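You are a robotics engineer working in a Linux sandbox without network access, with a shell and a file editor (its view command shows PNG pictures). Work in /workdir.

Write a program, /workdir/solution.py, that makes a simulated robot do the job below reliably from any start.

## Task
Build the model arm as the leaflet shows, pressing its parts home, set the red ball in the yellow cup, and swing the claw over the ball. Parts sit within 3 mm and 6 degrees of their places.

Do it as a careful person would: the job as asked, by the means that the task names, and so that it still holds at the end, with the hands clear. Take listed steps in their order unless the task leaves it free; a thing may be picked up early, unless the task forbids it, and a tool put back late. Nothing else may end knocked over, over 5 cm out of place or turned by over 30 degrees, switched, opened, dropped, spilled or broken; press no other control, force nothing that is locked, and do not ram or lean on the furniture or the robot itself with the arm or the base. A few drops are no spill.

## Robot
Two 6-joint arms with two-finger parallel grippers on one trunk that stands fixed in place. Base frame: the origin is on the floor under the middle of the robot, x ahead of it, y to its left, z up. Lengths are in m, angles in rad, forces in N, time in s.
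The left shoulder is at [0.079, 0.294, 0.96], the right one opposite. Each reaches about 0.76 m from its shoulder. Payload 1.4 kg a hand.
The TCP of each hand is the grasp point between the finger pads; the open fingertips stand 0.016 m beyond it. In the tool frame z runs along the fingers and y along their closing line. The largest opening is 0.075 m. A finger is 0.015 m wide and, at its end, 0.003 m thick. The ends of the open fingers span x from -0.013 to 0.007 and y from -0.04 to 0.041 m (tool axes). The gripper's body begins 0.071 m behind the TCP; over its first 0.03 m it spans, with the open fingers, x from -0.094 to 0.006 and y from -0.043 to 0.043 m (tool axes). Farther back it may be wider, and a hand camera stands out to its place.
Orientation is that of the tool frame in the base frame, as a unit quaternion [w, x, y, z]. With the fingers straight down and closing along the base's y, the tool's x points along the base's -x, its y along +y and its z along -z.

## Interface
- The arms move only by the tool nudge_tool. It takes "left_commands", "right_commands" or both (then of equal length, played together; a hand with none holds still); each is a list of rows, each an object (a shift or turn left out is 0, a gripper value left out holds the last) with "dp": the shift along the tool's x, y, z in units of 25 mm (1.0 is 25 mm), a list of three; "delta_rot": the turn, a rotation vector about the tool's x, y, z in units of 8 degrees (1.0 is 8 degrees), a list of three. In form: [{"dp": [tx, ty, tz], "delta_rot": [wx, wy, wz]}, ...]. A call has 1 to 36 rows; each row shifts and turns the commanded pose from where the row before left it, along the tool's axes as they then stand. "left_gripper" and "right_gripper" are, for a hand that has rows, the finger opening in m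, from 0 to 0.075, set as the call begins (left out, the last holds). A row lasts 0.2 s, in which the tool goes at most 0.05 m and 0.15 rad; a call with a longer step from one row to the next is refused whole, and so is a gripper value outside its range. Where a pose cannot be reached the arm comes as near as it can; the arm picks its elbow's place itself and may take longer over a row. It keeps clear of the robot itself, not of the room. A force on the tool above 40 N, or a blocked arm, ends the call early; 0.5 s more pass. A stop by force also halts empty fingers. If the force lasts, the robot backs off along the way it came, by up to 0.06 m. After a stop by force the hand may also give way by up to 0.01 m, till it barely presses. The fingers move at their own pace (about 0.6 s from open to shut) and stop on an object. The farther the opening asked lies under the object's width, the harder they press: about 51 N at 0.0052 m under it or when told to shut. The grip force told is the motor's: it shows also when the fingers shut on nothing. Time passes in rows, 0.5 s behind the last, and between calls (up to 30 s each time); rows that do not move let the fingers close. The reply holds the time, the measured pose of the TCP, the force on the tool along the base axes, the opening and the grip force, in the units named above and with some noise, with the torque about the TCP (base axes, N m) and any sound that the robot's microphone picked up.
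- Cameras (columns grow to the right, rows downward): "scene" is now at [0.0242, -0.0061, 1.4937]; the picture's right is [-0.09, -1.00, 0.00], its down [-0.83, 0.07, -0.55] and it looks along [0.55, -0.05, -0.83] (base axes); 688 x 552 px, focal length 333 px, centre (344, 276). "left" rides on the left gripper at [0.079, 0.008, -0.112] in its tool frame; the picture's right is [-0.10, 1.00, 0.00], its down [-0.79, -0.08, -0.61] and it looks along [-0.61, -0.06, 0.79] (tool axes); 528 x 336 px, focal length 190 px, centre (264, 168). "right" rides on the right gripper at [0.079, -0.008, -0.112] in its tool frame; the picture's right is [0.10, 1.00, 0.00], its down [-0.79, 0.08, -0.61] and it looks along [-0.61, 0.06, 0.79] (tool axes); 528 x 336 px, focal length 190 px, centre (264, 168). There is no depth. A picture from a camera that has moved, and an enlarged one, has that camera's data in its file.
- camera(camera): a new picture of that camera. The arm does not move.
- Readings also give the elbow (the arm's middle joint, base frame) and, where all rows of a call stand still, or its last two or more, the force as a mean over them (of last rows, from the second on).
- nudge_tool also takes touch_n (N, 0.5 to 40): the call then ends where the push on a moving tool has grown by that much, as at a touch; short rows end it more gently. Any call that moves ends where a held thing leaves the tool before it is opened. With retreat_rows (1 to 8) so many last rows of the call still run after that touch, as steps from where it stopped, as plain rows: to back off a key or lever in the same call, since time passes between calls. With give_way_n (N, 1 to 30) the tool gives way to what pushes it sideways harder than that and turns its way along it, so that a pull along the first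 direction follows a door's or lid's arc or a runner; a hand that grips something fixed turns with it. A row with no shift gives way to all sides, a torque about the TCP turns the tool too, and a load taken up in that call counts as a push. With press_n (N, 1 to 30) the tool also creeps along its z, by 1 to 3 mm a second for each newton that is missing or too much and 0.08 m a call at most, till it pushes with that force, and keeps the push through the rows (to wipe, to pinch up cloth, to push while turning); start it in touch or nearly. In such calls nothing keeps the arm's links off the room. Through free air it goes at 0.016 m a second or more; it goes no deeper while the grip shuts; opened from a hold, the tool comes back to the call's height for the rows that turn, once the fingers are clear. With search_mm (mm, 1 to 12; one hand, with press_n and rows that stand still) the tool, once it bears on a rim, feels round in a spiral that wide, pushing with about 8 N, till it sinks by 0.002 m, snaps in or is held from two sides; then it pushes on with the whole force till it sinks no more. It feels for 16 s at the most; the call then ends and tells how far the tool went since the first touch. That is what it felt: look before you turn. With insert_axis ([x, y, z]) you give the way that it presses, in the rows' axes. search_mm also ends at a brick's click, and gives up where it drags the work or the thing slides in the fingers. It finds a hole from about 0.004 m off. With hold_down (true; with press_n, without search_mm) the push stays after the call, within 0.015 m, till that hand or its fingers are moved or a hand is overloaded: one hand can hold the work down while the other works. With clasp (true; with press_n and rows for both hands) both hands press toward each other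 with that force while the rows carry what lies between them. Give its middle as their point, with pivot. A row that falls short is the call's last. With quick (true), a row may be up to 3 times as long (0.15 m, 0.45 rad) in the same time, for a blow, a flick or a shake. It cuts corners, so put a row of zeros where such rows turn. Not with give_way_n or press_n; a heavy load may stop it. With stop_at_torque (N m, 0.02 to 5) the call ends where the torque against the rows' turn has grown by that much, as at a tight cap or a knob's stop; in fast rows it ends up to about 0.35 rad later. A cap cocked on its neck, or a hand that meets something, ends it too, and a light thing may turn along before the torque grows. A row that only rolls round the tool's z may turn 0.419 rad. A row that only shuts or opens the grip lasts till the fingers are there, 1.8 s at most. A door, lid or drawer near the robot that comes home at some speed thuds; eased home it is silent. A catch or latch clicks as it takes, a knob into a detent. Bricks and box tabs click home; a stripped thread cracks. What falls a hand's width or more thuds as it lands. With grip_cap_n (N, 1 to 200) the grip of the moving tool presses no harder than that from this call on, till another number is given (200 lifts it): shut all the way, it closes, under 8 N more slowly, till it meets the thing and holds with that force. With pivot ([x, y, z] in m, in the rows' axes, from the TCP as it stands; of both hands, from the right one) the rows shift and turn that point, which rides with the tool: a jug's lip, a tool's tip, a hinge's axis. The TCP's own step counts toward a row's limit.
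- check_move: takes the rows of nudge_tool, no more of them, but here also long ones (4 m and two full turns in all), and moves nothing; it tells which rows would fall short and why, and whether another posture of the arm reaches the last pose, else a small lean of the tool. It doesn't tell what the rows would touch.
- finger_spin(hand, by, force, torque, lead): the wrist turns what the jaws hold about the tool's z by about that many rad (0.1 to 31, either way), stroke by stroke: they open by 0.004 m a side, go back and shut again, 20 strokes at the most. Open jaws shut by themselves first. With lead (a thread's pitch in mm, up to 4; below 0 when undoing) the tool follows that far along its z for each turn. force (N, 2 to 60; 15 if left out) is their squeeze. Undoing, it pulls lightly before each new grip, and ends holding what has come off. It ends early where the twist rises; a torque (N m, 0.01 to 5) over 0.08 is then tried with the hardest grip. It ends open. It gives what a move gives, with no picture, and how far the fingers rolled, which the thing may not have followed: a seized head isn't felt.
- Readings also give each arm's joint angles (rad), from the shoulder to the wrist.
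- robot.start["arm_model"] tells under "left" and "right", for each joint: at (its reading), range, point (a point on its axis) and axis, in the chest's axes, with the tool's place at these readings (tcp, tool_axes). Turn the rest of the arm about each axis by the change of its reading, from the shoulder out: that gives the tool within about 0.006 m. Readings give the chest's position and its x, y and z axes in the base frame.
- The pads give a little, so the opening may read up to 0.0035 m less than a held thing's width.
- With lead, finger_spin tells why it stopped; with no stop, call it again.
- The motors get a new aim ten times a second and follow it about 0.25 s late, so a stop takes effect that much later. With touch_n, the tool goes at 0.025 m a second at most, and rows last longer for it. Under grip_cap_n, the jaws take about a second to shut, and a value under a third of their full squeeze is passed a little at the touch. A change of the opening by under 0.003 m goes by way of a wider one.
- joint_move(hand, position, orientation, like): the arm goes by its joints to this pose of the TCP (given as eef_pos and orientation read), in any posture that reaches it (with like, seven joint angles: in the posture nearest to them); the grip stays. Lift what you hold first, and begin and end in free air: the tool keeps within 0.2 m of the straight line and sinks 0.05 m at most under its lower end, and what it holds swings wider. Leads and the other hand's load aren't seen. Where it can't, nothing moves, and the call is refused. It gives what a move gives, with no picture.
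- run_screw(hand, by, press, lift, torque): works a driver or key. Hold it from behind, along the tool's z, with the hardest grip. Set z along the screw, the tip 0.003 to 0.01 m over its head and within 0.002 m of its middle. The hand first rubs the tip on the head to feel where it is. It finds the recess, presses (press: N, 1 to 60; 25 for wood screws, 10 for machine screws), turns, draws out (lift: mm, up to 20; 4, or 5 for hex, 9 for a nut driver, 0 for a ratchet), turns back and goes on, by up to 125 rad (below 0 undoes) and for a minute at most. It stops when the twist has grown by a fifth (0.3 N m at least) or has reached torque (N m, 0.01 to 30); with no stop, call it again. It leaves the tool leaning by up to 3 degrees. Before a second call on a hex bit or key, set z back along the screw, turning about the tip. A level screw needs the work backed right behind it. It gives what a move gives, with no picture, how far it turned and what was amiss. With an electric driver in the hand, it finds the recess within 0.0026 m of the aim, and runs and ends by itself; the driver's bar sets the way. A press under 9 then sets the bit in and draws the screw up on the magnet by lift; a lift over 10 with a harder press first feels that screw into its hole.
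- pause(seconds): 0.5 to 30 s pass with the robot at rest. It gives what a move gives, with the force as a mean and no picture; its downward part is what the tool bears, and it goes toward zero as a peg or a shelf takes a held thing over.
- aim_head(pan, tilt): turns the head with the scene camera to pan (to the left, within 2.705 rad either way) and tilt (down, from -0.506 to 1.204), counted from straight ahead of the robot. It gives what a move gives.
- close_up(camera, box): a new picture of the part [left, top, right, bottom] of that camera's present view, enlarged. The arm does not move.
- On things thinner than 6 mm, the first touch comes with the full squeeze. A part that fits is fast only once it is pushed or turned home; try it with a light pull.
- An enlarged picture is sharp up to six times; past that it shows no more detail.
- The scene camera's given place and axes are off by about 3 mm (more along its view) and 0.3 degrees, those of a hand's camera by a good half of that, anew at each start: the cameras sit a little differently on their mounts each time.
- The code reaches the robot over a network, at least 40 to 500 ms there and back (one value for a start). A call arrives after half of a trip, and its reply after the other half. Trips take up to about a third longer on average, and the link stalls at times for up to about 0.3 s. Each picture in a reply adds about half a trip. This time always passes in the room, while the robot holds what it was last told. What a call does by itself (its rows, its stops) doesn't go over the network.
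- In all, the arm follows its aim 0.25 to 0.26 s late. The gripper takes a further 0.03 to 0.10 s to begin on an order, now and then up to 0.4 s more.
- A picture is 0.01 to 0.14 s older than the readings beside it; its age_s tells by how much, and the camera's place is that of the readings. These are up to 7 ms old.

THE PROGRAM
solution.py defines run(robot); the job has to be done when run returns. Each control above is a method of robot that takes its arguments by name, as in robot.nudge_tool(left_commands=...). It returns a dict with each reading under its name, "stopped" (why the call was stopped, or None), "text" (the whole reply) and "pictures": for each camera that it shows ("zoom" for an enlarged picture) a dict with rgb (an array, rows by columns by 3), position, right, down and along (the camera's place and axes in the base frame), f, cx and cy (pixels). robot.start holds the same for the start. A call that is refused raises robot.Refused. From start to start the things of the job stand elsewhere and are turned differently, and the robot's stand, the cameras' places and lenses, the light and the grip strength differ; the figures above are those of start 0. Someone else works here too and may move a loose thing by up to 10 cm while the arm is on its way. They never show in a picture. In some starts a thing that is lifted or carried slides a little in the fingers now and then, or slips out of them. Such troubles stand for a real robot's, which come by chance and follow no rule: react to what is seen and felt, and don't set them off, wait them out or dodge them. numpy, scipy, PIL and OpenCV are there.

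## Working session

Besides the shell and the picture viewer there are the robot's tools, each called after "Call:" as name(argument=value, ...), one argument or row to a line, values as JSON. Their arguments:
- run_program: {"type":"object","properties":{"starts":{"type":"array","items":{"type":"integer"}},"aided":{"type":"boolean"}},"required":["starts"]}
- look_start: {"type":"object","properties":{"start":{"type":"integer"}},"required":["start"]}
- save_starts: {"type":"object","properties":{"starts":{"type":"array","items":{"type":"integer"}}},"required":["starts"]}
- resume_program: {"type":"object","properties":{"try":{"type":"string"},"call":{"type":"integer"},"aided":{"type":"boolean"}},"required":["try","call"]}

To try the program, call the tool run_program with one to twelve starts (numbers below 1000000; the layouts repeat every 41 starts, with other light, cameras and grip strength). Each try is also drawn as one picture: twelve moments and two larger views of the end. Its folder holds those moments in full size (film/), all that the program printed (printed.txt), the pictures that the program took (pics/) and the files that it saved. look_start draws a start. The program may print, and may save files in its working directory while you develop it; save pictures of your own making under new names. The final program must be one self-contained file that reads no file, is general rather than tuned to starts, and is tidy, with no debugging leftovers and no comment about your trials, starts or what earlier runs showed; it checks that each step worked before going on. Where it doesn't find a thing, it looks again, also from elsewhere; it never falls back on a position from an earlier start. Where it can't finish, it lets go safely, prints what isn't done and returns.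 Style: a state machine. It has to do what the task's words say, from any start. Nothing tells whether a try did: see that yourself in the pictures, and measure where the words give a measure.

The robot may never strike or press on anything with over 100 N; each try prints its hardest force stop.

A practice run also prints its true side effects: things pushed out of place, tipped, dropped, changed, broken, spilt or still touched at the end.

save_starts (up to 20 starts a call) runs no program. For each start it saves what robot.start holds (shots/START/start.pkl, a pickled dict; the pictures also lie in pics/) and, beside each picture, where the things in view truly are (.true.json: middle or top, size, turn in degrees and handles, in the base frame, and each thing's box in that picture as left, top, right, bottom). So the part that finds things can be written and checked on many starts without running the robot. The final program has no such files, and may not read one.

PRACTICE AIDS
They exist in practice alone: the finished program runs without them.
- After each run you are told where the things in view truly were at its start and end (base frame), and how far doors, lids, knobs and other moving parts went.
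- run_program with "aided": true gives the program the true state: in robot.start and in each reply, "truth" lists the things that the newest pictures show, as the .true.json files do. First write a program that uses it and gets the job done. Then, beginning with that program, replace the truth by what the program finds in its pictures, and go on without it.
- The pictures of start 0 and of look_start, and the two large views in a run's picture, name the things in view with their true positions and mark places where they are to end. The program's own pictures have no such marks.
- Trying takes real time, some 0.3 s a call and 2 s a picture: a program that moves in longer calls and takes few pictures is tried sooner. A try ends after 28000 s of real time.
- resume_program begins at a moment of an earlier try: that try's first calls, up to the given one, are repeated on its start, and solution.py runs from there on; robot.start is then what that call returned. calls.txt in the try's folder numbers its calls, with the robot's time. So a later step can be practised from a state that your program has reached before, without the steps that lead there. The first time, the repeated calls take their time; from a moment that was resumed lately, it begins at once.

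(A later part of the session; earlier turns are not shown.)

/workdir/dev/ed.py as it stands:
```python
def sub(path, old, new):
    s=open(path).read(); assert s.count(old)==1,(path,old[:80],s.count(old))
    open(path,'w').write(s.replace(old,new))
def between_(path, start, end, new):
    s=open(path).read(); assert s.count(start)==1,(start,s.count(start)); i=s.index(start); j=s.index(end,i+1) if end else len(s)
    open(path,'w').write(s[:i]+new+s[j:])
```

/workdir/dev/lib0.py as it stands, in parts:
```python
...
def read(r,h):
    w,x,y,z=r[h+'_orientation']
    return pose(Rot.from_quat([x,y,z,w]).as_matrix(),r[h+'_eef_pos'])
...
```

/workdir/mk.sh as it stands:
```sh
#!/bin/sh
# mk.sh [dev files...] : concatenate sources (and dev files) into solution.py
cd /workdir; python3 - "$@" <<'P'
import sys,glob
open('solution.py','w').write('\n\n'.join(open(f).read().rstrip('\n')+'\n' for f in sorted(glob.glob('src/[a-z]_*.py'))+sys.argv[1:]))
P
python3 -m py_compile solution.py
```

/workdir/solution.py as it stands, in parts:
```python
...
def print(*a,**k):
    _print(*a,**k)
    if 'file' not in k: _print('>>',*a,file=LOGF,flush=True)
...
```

```bash
cd /workdir; cat src/k_routes.py
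```

```text
# ---------------------------------------------------------------------------------------------
# Routes of a part to its seat: straight there, by a free spot, or from hand to hand
# ---------------------------------------------------------------------------------------------

class State(enum.Enum):
    (BEGIN, SURVEY, EXAMINE, SEARCH, CHOOSE, PICK, STAGE, HAND_OVER, MOUNT, INSPECT, SWING, VERIFY, RECOVER, GIVE_UP,
     DONE) = range(15)


class Route:
    """What is to be done next with a part: the state, the holds that it needs, and the cost of all the way."""

    def __init__(self, cost=np.inf, state=None, *holds, angle=None):
        self.cost, self.state, self.holds, self.angle = cost, state, holds, angle


def cheapest(routes):
    return min(routes, key=lambda route: route.cost, default=Route())


class Router:
    """Plans for one part and one seat. A clasp is a pair of an arm and a grasp."""

    STAGING, PASSING = 3.0, 4.0

    def __init__(self, world, arms, part, step, misgivings, bold=False):
        self.world, self.arms, self.part, self.step, self.misgivings = world, arms, part, step, misgivings
        self.bold = bold
        self.kind, self.scene = KINDS[part.name], world.scene(without=part)
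        self.clasps = list(itertools.product(arms, self.kind.holds))

    def holds(self, clasps, T, manner, rise=12 * MM):
        found = {clasp: best_hold(*clasp, self.kind, T, self.scene, manner, rise) for clasp in clasps}
        return {clasp: hold for clasp, hold in found.items() if hold}

    def price(self, clasp):
        """The cost of a clasp, with that of the troubles that it and its like have had."""
        arm, grasp = clasp
        return grasp.cost + self.misgivings.get(clasp, 0) + self.misgivings.get((arm, grasp.width), 0)

    def mounts(self, clasps):
        """For each clasp that can press the part home, the route that does so."""
        def cost(hold):
            shut = min(map(beside.clearance, gripper(hold.T, hold.grasp.width)[:2]))
            return hold.cost + 2 * squeeze_cost(shut, -2 * MM) + hold.grasp.taken * hold.grasp.cost

        seat = self.world.seat(self.step)
        beside = Scene([body for name, body in self.world.model.items() if name != self.step.parent])
        beside = beside.narrowed(seat[2, 3] + 4 * MM)
        holds = self.holds([clasp for clasp in clasps if clasp[1].fits], seat, FITTING[self.bold],
                           self.step.travel + 12 * MM)
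        return {clasp: Route(cost(hold), State.MOUNT, hold) for clasp, hold in holds.items() if cost(hold) < np.inf}

    def ground(self):
        """Maps of the desk: the height of what would bear the part, and the distance from things in its way."""
        world = self.world
        plates = [body for body in world.bodies() if body.name in PLATES]
        heights = np.where(world.bare, world.floor, 0.0)
        paint(heights, np.concatenate([rim(plate, 0) for plate in plates]), world.floor)
        for plate in plates:
            paint(heights, rim(plate, 3 * MM), 0.0)
            paint(heights, rim(plate, -4 * MM), plate.T[2, 3] + PLATES[plate.name][1])
        free = np.ones(heights.shape, np.uint8)
        for points, low, high in zip(self.scene.skins, self.scene.low, self.scene.high):
            if low[2] < world.floor + 0.05 and high[2] > world.floor + 9 * MM and norm(high - low) < 0.33:
                paint(free, np.concatenate([points[:, :3] + points[:, 3:] * way for way in (EX, -EX, EY, -EY)]), 0)
        level = cv2.morphologyEx(heights, cv2.MORPH_GRADIENT, np.ones((3, 3))) == 0
        return heights * level, cv2.distanceTransform(free, cv2.DIST_L2, 3) * CELL

    def spots(self, rests):
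        """Poses in which the part would rest on the board, on the base or on bare desk, with a cost for each."""
        heights, room = self.ground()
        board = next((body.T for body in self.world.loose if body.name == "board"), self.world.model["base"].T)
        stride, turn = (3, 10) if self.kind.shape.radius > 0.1 else (5, 20 * len(self.kind.turns))
        grid = DESK_GRID[8:-24:stride, 50:-10:stride].reshape(-1, 2)
        places, costs = [], []
        for rest, yaw in itertools.product(rests, yaw_of(board) + np.arange(0, 360, turn) * DEG):
            feet = skin(self.part.at(flat_pose(0, 0, 0, yaw) @ rest))
            feet = np.unique(np.rint(feet[feet[:, 2] < 0.03, :2] / (2 * CELL)), axis=0) * 2 * CELL
            cells = tuple(np.clip(desk_cells(grid[:, None] + feet), 0, np.array(room.shape) - 1).T)
            low, high, spare = heights[cells].min(0), heights[cells].max(0), room[cells].min(0)
            good = (low > 0) & (high == low) & (spare > 4 * MM)
            places += [flat_pose(*xy, z, yaw) @ rest for xy, z in zip(grid[good], low[good])]
            costs += list(30 * np.abs(low[good] - board[2, 3]) + np.maximum(1 - spare[good] / 0.045, 0))
        return np.reshape(places, (-1, 4, 4)), np.array(costs)

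    def staged(self, firsts, onward):
        """The cheapest route that lays the part down from one clasp and takes it up in another.

        firsts and onward give the cost of the way to and from each clasp.
        """
        def table(costs):
            return np.array([cost + np.min([reach_cost(arm.chain, places @ (turn @ grasp.T))
                                            for turn in self.kind.turns], axis=0)
                             for (arm, grasp), cost in costs.items()])

        def best_at(costs, bounds, T, manner):
            best = Route()
            for bound, clasp in sorted(zip(bounds, costs), key=lambda pair: pair[0])[:8]:
                hold = bound < best.cost - 0.2 and best_hold(*clasp, self.kind, T, self.scene, manner)
                best = cheapest([best, Route(costs[clasp] + hold.cost, None, hold)]) if hold else best
            return best

        if not firsts or not onward:
            return Route()
        places, extra = self.spots(self.kind.rests[:self.kind.steady])
        putting, taking = table(firsts), table(onward)
        bounds = self.STAGING + extra + putting.min(0) + taking.min(0)
        best, tried = Route(), []
        for index in np.argsort(bounds):
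            T = places[index]
            if bounds[index] >= best.cost - 0.3 or len(tried) > (15 if best.state else 80):
                break
            if any(np.abs((T - other) * (0.04, 0.04, 0.04, 1)).max() < 0.026 for other in tried) \
                    or self.scene.clearance(self.part.at(raised(T, 10 * MM))) < (4 if self.bold else 8) * MM:
                continue
            tried.append(T)
            take = best_at(onward, taking[:, index], T, TAKING[False])
            put = best_at(firsts, putting[:, index], T, LAYING[self.bold]) if take.holds else take
            best = cheapest([best, Route(self.STAGING + extra[index] + put.cost + take.cost, State.STAGE, *put.holds)])
        return best

    def anywhere(self, firsts):
        """The route that only puts the part down, however it then comes to lie."""
        (arm, grasp), = firsts
        rests = [self.kind.shape.resting(grasp.T[:3, :3] @ rot(EY * tilt * DEG) @ -EZ) for tilt in (0, -25, 25)]
        rests = [raised(rest, max(2 * MM - apply(rest @ grasp.T, 18 * MM * EZ)[2], 0)) for rest in rests]
        places, costs = self.spots(rests + self.kind.rests[:self.kind.steady])
        costs += reach_cost(arm.chain, places @ grasp.T) + 100 * (places @ np.r_[self.kind.shape.middle, 1])[:, 2]
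        for T in places[np.argsort(costs)[:3000:10]]:
            hold = (self.scene.clearance(self.part.at(raised(T, 20 * MM))) > 19 * MM
                    and best_hold(arm, grasp, self.kind, T, self.scene, LAYING[True]))
            if hold:
                return Route(hold.cost, State.STAGE, hold)
        return Route()

    def meetings(self):
        """Poses of the part in the air between the arms."""
        ahead = np.mean([body.T[0, 3] for body in self.world.bodies() if body.name in PLATES])
        turns = Rotation.random(1200, random_state=0).as_matrix()
        return np.array([pose((ahead - back, side, self.world.floor + height), turn)
                         for back, side, height in ((0.04, 0.0, 0.13), (0.05, 0.07, 0.16), (0.08, 0.0, 0.22))
                         for turn in turns])

    def get_along(self, giving, taking):
        """The cost of two grippers passing each other on one part."""
        key = (giving, taking)
        if key not in self.kind.pairs:
            part = [self.part.at(np.eye(4))]
            gapes = [grasp.width + 2 * spare for grasp, spare in zip(key, PASSING_GAPS)]
            least = np.inf
            for mover, other in ((1, 0), (0, 1)):
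                there = Scene(gripper(key[other].T, key[other].width))
                for back in (0, 0.02, 0.05):
                    T = backed(key[mover].T, back)
                    if least > 3 * MM:
                        least = min(least, there.hand_clearance(T, gapes[mover]))
                    if least > 3 * MM and not giving.taken and Scene(part).hand_clearance(T, gapes[mover]) < 1 * MM:
                        least = 0
            self.kind.pairs[key] = squeeze_cost(least / 3, 1 * MM)
        return self.kind.pairs[key]

    def passes(self, clasps, onward):
        """For each clasp, the cheapest route that hands the part to the other arm."""
        def arms_clear(give, take):
            postures = [hold.arm.chain.solve(hold.T)[0] for hold in (give, take)]
            giver = Scene(give.arm.bodies(postures[0], give.gape))
            return (min(giver.arm_clearance(take.arm.chain, postures[1]), giver.hand_clearance(take.T, take.gape) * 5,
                        self.scene.clearance(self.part.at(give.part)) - 10 * MM,
                        *(self.scene.hand_clearance(hold.T, hold.gape) for hold in (give, take)),
                        *(self.scene.arm_clearance(hold.arm.chain, q) for hold, q in zip((give, take), postures)))
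                    > 12 * MM)

        def in_air(arm, grasp):
            return reach_cost(arm.chain, places @ grasp.T, least=0.02 if grasp.taken else 0.12) \
                + np.where(arm.chain.solve(backed(places @ grasp.T, 0.06))[1] > 0.03, 0, np.inf)

        places = self.meetings()
        taking = {clasp: cost + in_air(*clasp) for clasp, cost in onward.items()}
        routes = {}
        for giver, grasp in clasps:
            takers = [clasp for clasp in taking if clasp[0] is not giver]
            giving, best = takers and in_air(giver, grasp), Route()
            for clasp in sorted(takers, key=lambda clasp: (giving + taking[clasp]).min()):
                costs = self.PASSING + giving + taking[clasp]
                costs += self.get_along(grasp, clasp[1]) if costs.min() < best.cost - 0.3 else np.inf
                for index in np.argsort(costs)[:12]:
                    if costs[index] >= best.cost:
                        break
                    holds = [Hold(arm, each, places[index], places[index] @ each.T, gape=each.width + 2 * spare)
                             for (arm, each), spare in zip(((giver, grasp), clasp), PASSING_GAPS)]
                    best = Route(costs[index], State.HAND_OVER, *holds) if arms_clear(*holds) else best
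            if best.state:
                routes[giver, grasp] = best
        return routes

    def costs_of(self, routes):
        return {clasp: route.cost + self.price(clasp) for clasp, route in routes.items() if not clasp[1].taken}

    def from_above(self):
        """The clasps that suit the part when it has been laid down."""
        return [clasp for clasp in self.clasps
                if any((rest @ clasp[1].T)[2, 2] < -0.75 for rest in self.kind.rests[:self.kind.steady])]

    def onward(self, firsts):
        """The cheapest route from any of some clasps, each with the cost of getting it."""
        def joined(routes):
            return [Route(firsts[clasp] + route.cost, route.state, *route.holds)
                    for clasp, route in routes.items() if clasp in firsts]

        mounts = self.mounts(firsts)
        best = cheapest(joined(mounts))
        floor = min(firsts.values(), default=np.inf)
        if best.cost > floor + self.STAGING + 1:
            mounts = self.costs_of({**mounts, **self.mounts(clasp for clasp in self.clasps if clasp not in firsts)})
            best = cheapest([best, self.staged(firsts, mounts)])
            if best.cost > floor + self.PASSING + 5 and mounts:
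                best = cheapest([best] + joined(self.passes(firsts, mounts)))
            if best.cost > floor + self.STAGING + self.PASSING + 6 and mounts:
                best = cheapest([best, self.staged(firsts, self.costs_of(self.passes(self.from_above(), mounts)))])
        return best

    def aside(self, firsts):
        """The route that lays the part where it can best be fetched when its turn comes."""
        mounts = self.costs_of(self.mounts(self.clasps))
        costs = {clasp: 15 + self.price(clasp) for clasp in self.from_above()}
        if self.part.name == "jaw":
            costs.update(self.costs_of(self.passes(costs, mounts)))
        return self.staged(firsts, {**costs, **mounts})

    def picks(self):
        """For each clasp that can take the part where it lies, the hold."""
        return self.holds(self.clasps, self.part.T, TAKING[self.bold])

    def from_rest(self, picks, plan):
        """The route that begins with picking the part up."""
        best = plan({clasp: hold.cost + self.price(clasp) for clasp, hold in picks.items()})
        if not best.state:
            return best
        return Route(best.cost, State.PICK, picks[best.holds[0].arm, best.holds[0].grasp])

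    def from_hand(self, arm, plan):
        """The route of the part as it really lies in the fingers.

        A grasp that has failed is rather changed, and a part that does not show in the hand is just put down.
        """
        doubt = 7 * self.misgivings.get((arm, arm.grasp), 0) ** 2
        firsts = {(arm, Grasp(inverse(arm.grip), arm.grasp.width, doubt, arm.grasp.fits, taken=True)): 0.0}
        route = plan(firsts) if arm.sees_load() else Route()
        if not route.state and arm.sees_load():
            self.bold = True
            route = plan(firsts)
        if route.cost < 30:
            return route
        down = self.anywhere(firsts)
        return down if down.state else route


SWINGS = np.array([54, 42, 31, 20]) * DEG


def ease_of_pick(world, arms, part):
    """The cost of the easiest way to take a part where it lies, with the claw swung wherever that helps."""
    kind, best = KINDS[part.name], np.inf
    worlds = [world] + [world.imagined(swing=angle) for angle in SWINGS[-2:] if "boom" in world.model]
    for bold, scene in itertools.product((False, True), [each.scene(without=part) for each in worlds]):
        for arm, grasp in sorted(itertools.product(arms, kind.holds), key=lambda clasp: clasp[1].cost):
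            price = grasp.cost + 3 * bold
            hold = price < best - 1 and best_hold(arm, grasp, kind, part.T, scene, TAKING[bold])
            best = min(best, price + hold.cost) if hold else best
    return best


def swing_route(world, arms, target, misgivings):
    """The push on the boom that brings it nearest to an angle."""
    kind, best = KINDS["boom"], Route()
    angles = np.linspace(world.swing(), target, int(abs(target - world.swing()) / (10 * DEG)) + 2)
    worlds = [world.imagined(swing=angle) for angle in angles]
    scenes = [each.scene(without=each.model["boom"]) for each in worlds]
    for arm, grasp in sorted(itertools.product(arms, BOOM_PUSHES), key=lambda clasp: clasp[1].cost):
        price = grasp.cost + misgivings.get((arm, grasp), 0) + misgivings.get((arm, grasp.width), 0)
        holds = (best_hold(arm, grasp, kind, each.model["boom"].T, scene, FITTING[False])
                 for each, scene in zip(worlds, scenes))
        holds = list(itertools.takewhile(bool, holds)) if price < best.cost else []
        if len(holds) > 1:
            holds[0].gape = min(hold.gape for hold in holds)
            cost = price + max(hold.cost for hold in holds) + 2 * (len(angles) - len(holds))
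            best = cheapest([best, Route(cost, State.SWING, holds[0], angle=angles[len(holds) - 1])])
    return best


def fetching(world, arms, misgivings, bold):
    """The part for the next step that is easiest to bring there, and its route.

    The route is a swing of the claw if that makes it much easier; the claw stays well away from the cup.
    """
    def easiest(world):
        routers = [Router(world, arms, part, step, misgivings, bold) for part in world.loose if part.name == step.kind]
        return min(((router.part, router.from_rest(router.picks(), router.onward)) for router in routers),
                   key=lambda pair: pair[1].cost)

    step = world.to_do()[0]
    part, route = easiest(world)
    if "boom" in world.model and route.cost > 4:
        costs = {angle: easiest(world.imagined(swing=angle))[1].cost + abs(angle - world.swing())
                 for angle in SWINGS if abs(angle - world.swing()) > 6 * DEG}
        for angle in sorted(costs, key=costs.get):
            swing = swing_route(world, arms, angle, misgivings) if costs[angle] < route.cost - 1.2 else Route()
            if swing.angle == angle or (swing.state and not route.state):
                return part, Route(costs[angle], swing.state, *swing.holds, angle=swing.angle)
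    return part, route


def next_route(world, arms, misgivings):
    """The part to be moved next, and its route."""
    steps = world.to_do()

    def early(part):
        """A part that the next step would bury is first laid aside."""
        index = max(i for i, step in enumerate(steps) if step.kind == part.name)
        return Router(world.imagined(steps[:index]), arms, part, steps[index], misgivings)

    for arm in arms:
        if arm.load:
            router = Router(world, arms, arm.load, steps[0], misgivings)
            if arm.load.name == steps[0].kind:
                return arm.load, router.from_hand(arm, router.onward)
            router = early(arm.load)
            return arm.load, router.from_hand(arm, router.aside)
    after = world.imagined(steps[:1])
    for part in world.loose:
        if KINDS[part.name].holds and part.name != steps[0].kind:
            later = ease_of_pick(after, arms, part) if norm(part.middle - world.seat(steps[0])[:3, 3]) < 0.3 else 0
            if later > 4 and later > ease_of_pick(world, arms, part) + 2:
                router = early(part)
                for bold in (False, True):
                    picks = Router(world, arms, part, steps[0], misgivings, bold).picks()
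                    route = router.from_rest(picks, router.aside)
                    if route.state:
                        return part, route
    part, route = fetching(world, arms, misgivings, False)
    if route.cost > 16:
        bolder = fetching(world, arms, misgivings, True)
        return bolder if bolder[1].cost < route.cost - 4 else (part, route)
    return part, route
```

```bash
cd /workdir; ./mk.sh; cat > dev/lint.py <<'E'
import ast,re,collections
src=open('solution.py').read(); t=ast.parse(src)
for i,l in enumerate(src.split('\n'),1):
    if len(l)>120: print('long',i,len(l),l[:80])
    if l!=l.rstrip(): print('trail',i)
for m in re.finditer(r'\n{4,}',src): print('blank',src[:m.start()].count('\n')+1)
names=collections.Counter()
for n in ast.walk(t):
    if isinstance(n,ast.Name) and isinstance(n.ctx,ast.Load): names[n.id]+=1
    if isinstance(n,ast.Attribute) and isinstance(n.ctx,ast.Load): names[n.attr]+=1
for n in ast.walk(t):
    if isinstance(n,(ast.FunctionDef,ast.ClassDef)) and not names[n.name] and not n.name.startswith('__'): print('unused def',n.name,n.lineno)
    if isinstance(n,(ast.Import,ast.ImportFrom)):
        for a in n.names:
            if not names[a.asname or a.name.split('.')[0]]: print('unused import',a.name)
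    if isinstance(n,ast.Name) and isinstance(n.ctx,ast.Store) and not names[n.id] and n.id!='_': print('unused name',n.id,n.lineno)
    if isinstance(n,ast.Attribute) and isinstance(n.ctx,ast.Store) and not names[n.attr]: print('unused attr',n.attr,n.lineno)
for f in ast.walk(t):
    if isinstance(f,ast.FunctionDef):
        loads={n.id for n in ast.walk(f) if isinstance(n,ast.Name) and isinstance(n.ctx,ast.Load)}
        for a in f.args.args:
            if a.arg not in loads and a.arg!='self': print('unused arg',f.name,a.arg)
        for n in ast.walk(f):
            if isinstance(n,ast.Name) and isinstance(n.ctx,ast.Store) and n.id not in loads and n.id!='_': print('unused local',f.name,n.id)
E
python3 dev/lint.py; cat src/a_geometry.py src/g_world.py
```

```text
long 1606 123         plain = (np.abs(light).max(2) < 0.3) & (cv2.morphologyEx(light.mean(2), 
blank 271
blank 848
unused def examine 2748
unused def stage 2791
unused def hand_over 2795
unused def verify 2816
unused def recover 2826
unused def give_up 2836
import contextlib
import copy
import enum
import itertools

import cv2
import numpy as np
from scipy.spatial import ConvexHull
from scipy.spatial.transform import Rotation

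cv2.setNumThreads(1)

MM = 0.001
DEG = np.pi / 180
EX, EY, EZ = np.eye(3)


# ---------------------------------------------------------------------------------------------
# Poses
# ---------------------------------------------------------------------------------------------

def rot(vector):
    """Rotation matrix of a rotation vector."""
    return cv2.Rodrigues(np.asarray(vector, float))[0]


def rotvec(matrix):
    """Rotation vector of a rotation matrix."""
    skew = np.array([matrix[2, 1] - matrix[1, 2], matrix[0, 2] - matrix[2, 0],
                     matrix[1, 0] - matrix[0, 1]]) / 2
    sine, cosine = np.linalg.norm(skew), (np.trace(matrix) - 1) / 2
    if cosine < -0.99:
        return cv2.Rodrigues(np.ascontiguousarray(matrix))[0].ravel()
    return skew * np.arctan2(sine, cosine) / max(sine, 1e-12)


def pose(place=(0, 0, 0), turn=None):
    T = np.eye(4)
    T[:3, 3] = place
    if turn is not None:
        T[:3, :3] = turn
    return T


def flat_pose(x, y, z, yaw=0.0):
    return pose((x, y, z), rot(EZ * yaw))


def inverse(T):
    return pose(-T[:3, :3].T @ T[:3, 3], T[:3, :3].T)


def apply(T, points):
    return np.asarray(points) @ T[:3, :3].T + T[:3, 3]


def shifted(T, by):
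    return pose(by) @ T


def twist(step, centre):
    """The motion that shifts by step[:3] and turns by step[3:] about centre."""
    turn = rot(step[3:])
    return pose(centre - turn @ centre + step[:3], turn)


def gap(A, B):
    """Shift and turn, in base axes, that lead from pose A to pose B."""
    return np.r_[B[:3, 3] - A[:3, 3], rotvec(B[:3, :3] @ A[:3, :3].T)]


def between(A, B, share):
    step = gap(A, B) * share
    return pose(A[:3, 3] + step[:3], rot(step[3:]) @ A[:3, :3])


def unit(vectors):
    return vectors / np.maximum(np.linalg.norm(vectors, axis=-1, keepdims=True), 1e-12)


def norm(vector):
    return float(np.linalg.norm(vector))


def yaw_of(T):
    return np.arctan2(T[1, 0], T[0, 0])


# ---------------------------------------------------------------------------------------------
# What is known of the desk
# ---------------------------------------------------------------------------------------------

DESK, CELL = (0.24, 0.76, -0.66, 0.44), 4 * MM
DESK_GRID = np.stack(np.meshgrid(np.arange(*DESK[:2], CELL), np.arange(*DESK[2:], CELL), indexing="ij"), -1)
PLATES = {"board": (np.array([0.195, 0.1]), 0.0), "base": (np.array([0.15, 0.08]), 16 * MM)}


def desk_cells(points):
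    """Rows and columns of points in a map of the desk."""
    return np.rint((points[..., :2] - DESK_GRID[0, 0]) / CELL).astype(np.int32)


def paint(chart, points, value):
    """Fill the hull of some points in a map of the desk."""
    return cv2.fillConvexPoly(chart, cv2.convexHull(desk_cells(points)[:, ::-1].copy()), value)


def rim(plate, margin):
    """The corners of the board or the base, with a margin."""
    x, y = PLATES[plate.name][0] + margin
    return apply(plate.T, np.c_[rectangle(-x, x, -y, y), np.zeros(4)])


class World:
    """The desk's height, the things that lie loose on it, and the model as far as it is built."""

    def __init__(self):
        self.floor, self.least_score = 0.74, 0.5
        self.loose, self.carried, self.clutter = [], [], []
        self.model, self.unseen, self.refuted = {}, [], []
        self.bare = np.zeros(DESK_GRID.shape[:2], bool)

    def missing(self):
        """The kinds of the things that are not accounted for, large ones first."""
        names = ["leaflet", "board"] + [step.kind for step in STEPS]
        for body in self.loose + self.carried + list(self.model.values())[2:]:
            names.remove(body.name)
        return sorted(names, key=list(KINDS).index)

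    def bodies(self, without=None):
        return [body for body in self.loose + list(self.model.values()) if body is not without]

    def scene(self, without=None, extra=()):
        return Scene(self.bodies(without) + self.clutter + list(extra), self.floor)

    def tower(self):
        """The turntable and all that turns with it."""
        names = ["turntable"]
        for step in STEPS:
            if step.parent in names and step.name in self.model:
                names.append(step.name)
        return [self.model[name] for name in names]

    def swing(self):
        """The angle from the cup to the claw, about the turntable's axis."""
        return yaw_of(inverse(self.model["base"].T) @ self.model["turntable"].T)

    def turn_tower(self, motion):
        for body in self.tower():
            body.T = motion @ body.T

    def move_model(self, motion):
        for body in self.model.values():
            body.T = motion @ body.T

    def seat(self, step):
        return self.model[step.parent].T @ step.seat

    def to_do(self):
        return [step for step in STEPS if step.name not in self.model]

    def imagined(self, steps=(), swing=None):
        """A copy of the world with more parts on the model, or with the claw swung elsewhere."""
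        world = copy.copy(self)
        world.model = {name: body.at(body.T) for name, body in self.model.items()}
        for step in steps:
            world.model[step.name] = Body(step.kind, KINDS[step.kind].shape, world.seat(step))
        if swing is not None:
            world.turn_tower(twist(np.r_[0, 0, 0, EZ * (swing - self.swing())], self.model["turntable"].T[:3, 3]))
        return world
```

```bash
cd /workdir; cat src/h_survey.py
```

```text
# ---------------------------------------------------------------------------------------------
# Finding things on the desk
# ---------------------------------------------------------------------------------------------

PLAINER = {"ball": 0.2, "cup": 0.12, "board": 0.15, "leaflet": 0.12}


def tiles(view, region, floor):
    """Boxes of a view whose enlargements together show a region (x0, x1, y0, y1) of the desk."""
    corners = np.array(list(itertools.product(region[:2], region[2:], (floor, floor + 0.06))))
    low, high = np.clip([view.project(corners).min(0) - 8, view.project(corners).max(0) + 8], 0, view.size)
    size = view.size / np.clip(norm(corners.mean(0) - view.eye) / view.f / (0.55 * MM), 1, 6)
    counts = np.maximum(np.ceil((high - low - 8) / (size - 2)).astype(int), 1)
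    low = np.minimum(low, view.size - size)
    return [np.r_[corner, corner + size] for corner in itertools.product(*map(np.linspace, low, high - size, counts))]


def level_view(views, floor, region, pixel=0.5 * MM):
    """Pictures from one eye, redrawn as one that looks straight down on a region."""
    eye = views[0].eye
    size = (int((region[3] - region[2]) / pixel), int((region[1] - region[0]) / pixel))
    level = View({"rgb": np.zeros((*size[::-1], 3)), "position": eye, "right": -EY, "down": -EX, "along": -EZ,
                  "f": (eye[2] - floor) / pixel,
                  "cx": (region[3] - eye[1]) / pixel, "cy": (region[1] - eye[0]) / pixel})
    for view in views:
        lenses = [np.array([[v.f, 0, v.centre[0]], [0, v.f, v.centre[1]], [0, 0, 1]]) for v in (level, view)]
        warp = lenses[0] @ level.T[:3, :3].T @ view.T[:3, :3] @ np.linalg.inv(lenses[1])
        covered = cv2.warpPerspective(np.ones(view.rgb.shape[:2], np.uint8), warp, size, flags=cv2.INTER_NEAREST) > 0
        level.rgb[covered] = cv2.warpPerspective(view.rgb, warp, size, flags=cv2.INTER_CUBIC,
                                                 borderMode=cv2.BORDER_REPLICATE)[covered]
    return level


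def template(kind, rest, eye):
    """Edge samples of a resting shape that show from about the direction of eye."""
    bearing = int(np.rint(np.arctan2(eye[1], eye[0]) / (20 * DEG))) % 18
    slope = int(np.rint(np.arctan2(norm(eye[:2]), eye[2]) / (20 * DEG)))
    key = (rest.tobytes(), bearing, slope)
    if key not in kind.outlines:
        turn = rot(EZ * bearing * 20 * DEG) @ rot(EY * slope * 20 * DEG)
        view = View({"rgb": np.zeros((1, 1, 3)), "position": 0.9 * turn[:, 2], "right": turn[:, 1],
                     "down": turn[:, 0], "along": -turn[:, 2], "f": 1500, "cx": 0, "cy": 0})
        outline = Outline(view, [Body("", kind.shape, rest)], most=300, clip=False)
        total = np.cumsum(np.minimum(outline.weight, 0.5) - 0.22)
        some = np.searchsorted(total, (np.arange(90) + 0.5) / 90 * total[-1])
        kind.outlines[key] = (outline.points[some], outline.out[some], polarity_of(outline)[some])
    return kind.outlines[key]


def opened(mask, size):
    """A mask without its parts that are narrower than size."""
    return cv2.morphologyEx(mask.astype(np.uint8), cv2.MORPH_OPEN, np.ones((size, size)))


def mirrored(body):
    """The body turned by half a turn where it lies."""
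    return body.at(twist(np.r_[0, 0, 0, np.pi * EZ], body.middle) @ body.T)


def hanging_jaws(board):
    return [Body("jaw", KINDS["jaw"].shape, board.T @ seat) for seat in STAND_SEATS]


class Finder:
    """Looks for things of the kit in a level view of a region."""

    SHRINK, COARSE = 3, 6

    def __init__(self, views, world, region, blinds=()):
        self.world, self.region, self.blinds, self.tried = world, np.array(region), list(blinds), {}
        self.view = level_view(views, world.floor, self.region + (-0.05, 0.1, -0.08, 0.06))
        self.maps = EdgeMaps(self.view, self.SHRINK)
        some = np.mgrid[:self.view.size[0]:9, :self.view.size[1]:9].reshape(2, -1).T
        seen = self.view.rgb[some[:, 1], some[:, 0]]
        bare = seen.any(1) & (self.view.cast(world.bodies() + self.blinds, some)[1] == DESK_COLOUR).all(1)
        self.gain = log_colour(np.median(seen[bare], axis=0)) - log_colour(DESK_COLOUR)
        self.small = cv2.blur(self.view.rgb, (self.COARSE,) * 2)[::self.COARSE, ::self.COARSE].copy()
        self.oddness = np.abs(log_colour(self.small) - log_colour(cv2.medianBlur(self.small, 31))).max(2)

    def cells(self, points):
        """Rows and columns of points in the small picture."""
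        cells = np.rint(self.view.project(points) / self.COARSE).astype(int)
        return tuple(np.clip(cells[:, ::-1], 0, np.array(self.oddness.shape) - 1).T)

    def places(self, kind, rest):
        """Likely poses of a shape that rests in one way on the desk, with their scores."""
        view, shape, floor = self.view, kind.shape, self.world.floor
        pool = int(shape.radius / 0.06) + 1
        cell = pool * self.SHRINK * (view.eye[2] - floor) / view.f
        yaws = 1 if len(kind.turns) > 1 and rest[2, 2] ** 2 > 0.9 else int(2.2 * shape.radius / cell)
        turns = [rot(EZ * 2 * np.pi * i / yaws) for i in range(yaws)]
        if kind is KINDS["leaflet"]:
            turns = [turn for turn in turns if turn[0, 1] > 0.75]
        heights = apply(rest, shape.edges[:, :3])[:, 2] if len(shape.edges) else np.array([0.9, 1.1]) * shape.ball
        level = heights.mean()
        radius = int(np.clip(0.7 * (view.eye[2] - floor) / heights.std(), 10, 60))
        windows, stride, found = self.maps.windows(pool, radius), 2 * radius * cell, []
        for x, y in itertools.product(*(np.linspace(low, high, 2 * int((high - low) / stride) + 3)[1::2]
                                        for low, high in self.region.reshape(2, 2))):
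            foot, scores = np.array([x, y, floor]), []
            for turn in turns:
                points, out, polarity = template(kind, rest, (view.eye - foot) @ turn)
                points = points @ turn.T + foot
                pixels = view.project(points)
                normals = view.project(points + 1e-4 * out @ turn.T) - pixels
                scores.append(self.maps.scores(windows, pool, pixels, normals, polarity))
            best = np.max(scores, axis=0)
            for row, column in zip(*np.nonzero((best == cv2.dilate(best, np.ones((7, 7)))) & (best > 0.15))):
                pixel = view.project(foot + level * EZ) + (np.array([column, row]) - radius) * self.SHRINK * pool
                turn = turns[np.argmax([score[row, column] for score in scores])]
                found.append((best[row, column], pose(view.on_plane(pixel, floor + level) - level * EZ, turn) @ rest))
        return found

    def stands_out(self, shape, T):
        """How much a small shape at a pose differs in colour from what is round it."""
        cores = apply(T, [solid["middle"] for solid in shape.solids])
        return 0.3 + np.minimum(self.oddness[self.cells(cores)] / 0.4, 0.7).mean() if shape.radius < 0.06 else 1.0

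    def raised(self, body):
        """The body moved along the line of sight onto the board or the base, if it is seen on one."""
        sight = self.view.eye - body.middle
        for other, (half, top) in ((other, PLATES[other.name]) for other in self.world.bodies()
                                   if other.name in PLATES and body.name not in PLATES):
            lift = sight * (other.T[2, 3] + top - self.world.floor) / sight[2]
            if (np.abs(apply(inverse(other.T), body.middle + lift)[:2]) < half).all():
                return body.at(shifted(body.T, lift))
        return body

    def settle(self, body, others, rise=0.3):
        """Fit a body to the picture, letting it lean if that matches clearly better. Gives its score too."""
        big = body.shape.radius > 0.15
        reaches = (24, 16, 12, 9, 6, 4, 3) if body.shape.radius > 0.1 else (14, 9, 6, 4, 3)
        fit = Fit([self.view], [body], others, body.middle, spread((6, 6, rise), (0.1, 0.1, 6)), reaches)
        if 0.15 < fit.match < 0.8 and not big and len(KINDS[body.name].turns) == 1:
            leaning = Fit([self.view], [body], others, body.middle, spread((6, 6, 3), (8, 8, 8)),
                          (14, 12, 9, 6, 4, 3), fit.step)
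            fit = leaning if leaning.match > fit.match + 0.1 else fit
        body = body.at(fit.motion @ body.T)
        return fit.match * likeness(self.view, body, others, self.gain) ** 0.5 + PLAINER.get(body.name, 0), body

    def credit(self, body):
        """Less is believed of a find in front of the leaflet's drawings, or where a closer look showed none."""
        leaflets = [other for other in self.world.loose if other.name == "leaflet"]
        drawn = (self.view.cast(leaflets, self.view.project(skin(body)))[2] >= 0).mean()
        refuted = any(norm(body.middle - place) < 15 * MM for place in self.world.refuted)
        return (1 - 0.25 * drawn ** 2) * (0.72 if refuted else 1)

    def stand_evidence(self, board, known):
        """How well the stand of a board shows, or a jaw that hangs on it."""
        fit = Fit([self.view], [Body("stand", STAND, board.T)], known, board.middle,
                  spread((2, 2, 0.3), (0.1, 0.1, 0.5)), (6, 4, 3))
        return max(fit.match, *(self.settle(jaw, known + [board])[0] for jaw in hanging_jaws(board)))

    def search(self, name, rests, wanted=6, rise=0.3):
        """The body of a kind that matches best among those not yet known, with its score."""
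        kind, known = KINDS[name], self.world.bodies() + self.blinds
        blocks = [other for other in known if other.name not in PLATES]
        scene = Scene(blocks)
        for rest in rests:
            if (name, rest.tobytes()) not in self.tried:
                self.tried[name, rest.tobytes()] = [(score * self.stands_out(kind.shape, T), T)
                                                    for score, T in self.places(kind, rest)]
        places = sorted(itertools.chain(*(self.tried[name, rest.tobytes()] for rest in rests)), key=lambda p: -p[0])
        middles = np.array([apply(T, kind.shape.middle) for _, T in places]).reshape(-1, 3)
        hiding = self.view.cast(blocks + self.world.clutter, self.view.project(middles))[0]
        shows = hiding > np.linalg.norm(middles - self.view.eye, axis=1) - 0.02
        rough = []
        for score, T in itertools.islice(itertools.compress(places, shows), 60 * wanted):
            body = self.raised(Body(name, kind.shape, T))
            near = [other for _, other, there in rough if norm(there.middle - body.middle) < 25 * MM]
            if len(near) < 10 and all(np.abs((T - other) * (0.03, 0.03, 0.03, 1)).max() > 7 * MM for other in near):
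                free = name in PLATES or scene.leaves_room(body, 5 * MM)
                score *= (likeness(self.view, body, known, self.gain) ** 0.5 * self.credit(body)) if free else 0
                rough.append((score, T, body))
                if sum(entry[0] > 0.08 for entry in rough) > 4 * wanted:
                    break
        starts = [body for score, _, body in sorted(rough, key=lambda entry: -entry[0])[:wanted] if score > 0]
        if name == "jaw":
            starts = [jaw for other in known if other.name == "board" for jaw in hanging_jaws(other)] + starts
        best = (0.0, None)
        for body in starts:
            ways = [body, mirrored(body)] if name in ("base", "board", "controller") else [body]
            for score, found in (self.settle(way, known, rise) for way in ways):
                score *= self.credit(found) * (1 if name in PLATES else novelty(self.view, found, known))
                score += 0.5 * (self.stand_evidence(found, known) - 0.55) if name == "board" else 0
                if score > best[0] and (name in PLATES or scene.leaves_room(found, 3 * MM)):
                    best = (score, found)
            if best[0] > 0.66:
                break
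        return best

    def find(self, name, usual):
        """A body of a kind: clearly in its usual way of resting, or else in any, with growing effort."""
        rests = KINDS[name].rests
        least = self.world.least_score
        for wanted, enough in ((6, 0.55),) if usual else ((14, 0.56), (70, least), (70, least)):
            score, body = self.search(name, rests[:1] if usual else rests, wanted)
            if score >= enough and name not in ("orange", "blue", "green"):
                return body
            if score >= enough:
                evidence, body = self.named(body)
                if evidence > 0.4 or score > 0.58:
                    return body
                self.world.refuted.append(body.middle)
            elif enough == least:
                break
        return None

    def named(self, body):
        """A motor is told from the others, and its ends apart, by the colour of its hub."""
        known = self.world.bodies() + self.blinds
        taken = [other.name for other in known] + [load.name for load in self.world.carried]
        names = [name for name in (("orange",) if body.name == "orange" else ("blue", "green")) if name not in taken]
        ways = [self.settle(Body(name, KINDS[name].shape, T), known)[1]
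                for name in names for T in (body.T, mirrored(body).T)]
        return max(((hub_evidence(self.view, way, known), way) for way in ways), key=lambda pair: pair[0])

    def find_model(self):
        """Place the base with all that is on it, and read how the turntable stands."""
        world = self.world
        fixed = [body for body in world.model.values() if body not in world.tower()] if world.model else []
        fit = fixed and Fit([self.view], fixed, world.loose + world.tower(), fixed[0].middle,
                            spread((5, 5, 0.1), (0.05, 0.05, 3)), (14, 9, 6, 4, 3))
        if fit and fit.matches[0] > 0.55:
            world.move_model(fit.motion)
        else:
            model, world.model = world.model, {}
            score, base = self.search("base", KINDS["base"].rests, rise=0.3 if model else 10)
            world.model = model
            if score < 0.35:
                raise Trouble("the base is not to be seen")
            if model:
                world.move_model(base.T @ inverse(model["base"].T))
            else:
                world.floor = base.T[2, 3]
                world.model = {"base": base,
                               "turntable": Body("turntable", KINDS["turntable"].shape, base.T @ TURNTABLE_AXIS)}
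        tower, axis = world.tower(), world.model["turntable"].T[:3, 3]
        others = [body for body in world.bodies() if body not in tower]
        best, now = None, world.swing()
        for angle in [0] + sorted(np.arange(-45, 56, 10) - now / DEG, key=abs):
            fit = Fit([self.view], tower, others, axis, spread(0.05, (0.02, 0.02, 20)), (14, 9, 6, 4, 3, 3),
                      np.r_[0, 0, 0, EZ * angle * DEG])
            best = fit if best is None or fit.match > best.match else best
            if best.match > 0.8:
                break
        world.turn_tower(best.motion)

    def find_clutter(self):
        """Large dark things that are not of the kit, as blocks to keep clear of."""
        view, world, step = self.view, self.world, self.COARSE
        light = (log_colour(self.small) - log_colour(DESK_COLOUR) - self.gain).max(2)
        dark = opened((light < -0.6) & self.small.any(2), 4)
        rows, columns = np.nonzero(dark)
        known = view.cast(world.bodies(), np.c_[columns, rows] * float(step))[2] >= 0
        dark[rows[known], columns[known]] = 0
        dark = cv2.morphologyEx(opened(dark, 4), cv2.MORPH_CLOSE, np.ones((5, 5)))
        parts = Scene([body for body in world.loose if KINDS[body.name].holds])
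        world.clutter = []
        for contour in cv2.findContours(dark, cv2.RETR_EXTERNAL, cv2.CHAIN_APPROX_SIMPLE)[0]:
            if cv2.contourArea(contour) > 200:
                outline = cv2.approxPolyDP(cv2.convexHull(contour), 1, True)[:, 0] * step
                foot, shape = view.on_plane(outline, world.floor), Shape()
                shape.hull(np.r_[foot, foot + 0.035 * EZ] / MM, "black")
                block = Body("clutter", shape.done(), np.eye(4))
                if parts.clearance(block) > -5 * MM:
                    world.clutter.append(block)

    def find_bare_desk(self):
        """Map the plain stretches of the desk that adjoin the board and the base."""
        world = self.world
        light = log_colour(self.small) - log_colour(DESK_COLOUR) - self.gain
        plain = (np.abs(light).max(2) < 0.3) & (cv2.morphologyEx(light.mean(2), cv2.MORPH_GRADIENT, np.ones((3, 3))) < 0.1)
        points = np.c_[DESK_GRID.reshape(-1, 2), np.full(DESK_GRID[..., 0].size, world.floor)]
        plain = opened(plain[self.cells(points)].reshape(DESK_GRID.shape[:2]), 5)
        rims = np.concatenate([rim(body, 0.03) for body in world.bodies() if body.name in PLATES])
        plain[DESK_GRID[..., 0] < rims[:, 0].min() + 0.03] = 0
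        near = paint(np.zeros_like(plain), rims, 1)
        patches = cv2.connectedComponents(plain)[1]
        world.bare = np.isin(patches, patches[(near & plain) > 0])

    def sighting(self, body):
        """A known body as it shows now: as it was if it is hidden, and None if it is gone."""
        others = self.world.bodies(body)
        if colours(self.view, body, others)[2] < 0.6 or not self.view.inside(self.view.project(body.middle), 40):
            return body
        score, found = self.settle(body, others)
        return found if score > 0.38 else None

    def find_missing(self, ways=(True, False)):
        for usual in ways:
            if not usual and self.world.missing():
                self.maps.mute(Outline(self.view, self.world.bodies(), most=6000))
                self.tried = {}
            for name in self.world.missing():
                found = self.find(name if name in self.world.missing() else "blue", usual)
                self.world.loose += [found] if found else []

    def find_strays(self):
        """The parts that only sit on the model and do not show there. Those found elsewhere are loose again."""
        world, unseen = self.world, []
        for step in reversed(STEPS):
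            if step.name in world.model and not step.snaps and not self.sighting(world.model[step.name]):
                found = self.find(step.kind, False)
                if found:
                    del world.model[step.name]
                    world.loose.append(found)
                else:
                    unseen.append(step.name)
        return unseen

    def survey(self):
        """Check all that is known against the picture, and search for what is missing."""
        world = self.world
        world.clutter = []
        self.find_model()
        for body in list(world.loose):
            found = self.sighting(body)
            if found:
                body.T = found.T
            elif body.name != "leaflet":
                world.loose.remove(body)
        for usual in (True, False):
            self.find_missing([usual])
            self.find_clutter()
        self.find_bare_desk()
        world.unseen = self.find_strays()
```

```bash
cd /workdir; export OMP_NUM_THREADS=1 OPENBLAS_NUM_THREADS=1; cat > /tmp/e3.py <<'E'
exec(open('dev/ed.py').read())
import glob,re
sub('src/h_survey.py','''        plain = (np.abs(light).max(2) < 0.3) & (cv2.morphologyEx(light.mean(2), cv2.MORPH_GRADIENT, np.ones((3, 3))) < 0.1)
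''','''        slope = cv2.morphologyEx(light.mean(2), cv2.MORPH_GRADIENT, np.ones((3, 3)))
        plain = (np.abs(light).max(2) < 0.3) & (slope < 0.1)
''')
for f in glob.glob('src/*.py'):
    s=open(f).read(); t=re.sub(r'\n{4,}','\n\n\n',s)
    if t!=s: open(f,'w').write(t); print(f)
E
python3 /tmp/e3.py; ./mk.sh; python3 dev/lint.py; head -5 solution.py; grep -n ConvexHull solution.py; ./mk.sh dev/trace.py; cp -r src bak/src024
```

```text
src/b_shapes.py
src/d_vision.py
unused def examine 2745
unused def stage 2788
unused def hand_over 2792
unused def verify 2813
unused def recover 2823
unused def give_up 2833
import contextlib
import copy
import enum
import itertools

8:from scipy.spatial import ConvexHull
153:        normals = np.unique(ConvexHull(corners).equations[:, :3].round(5), axis=0)
```

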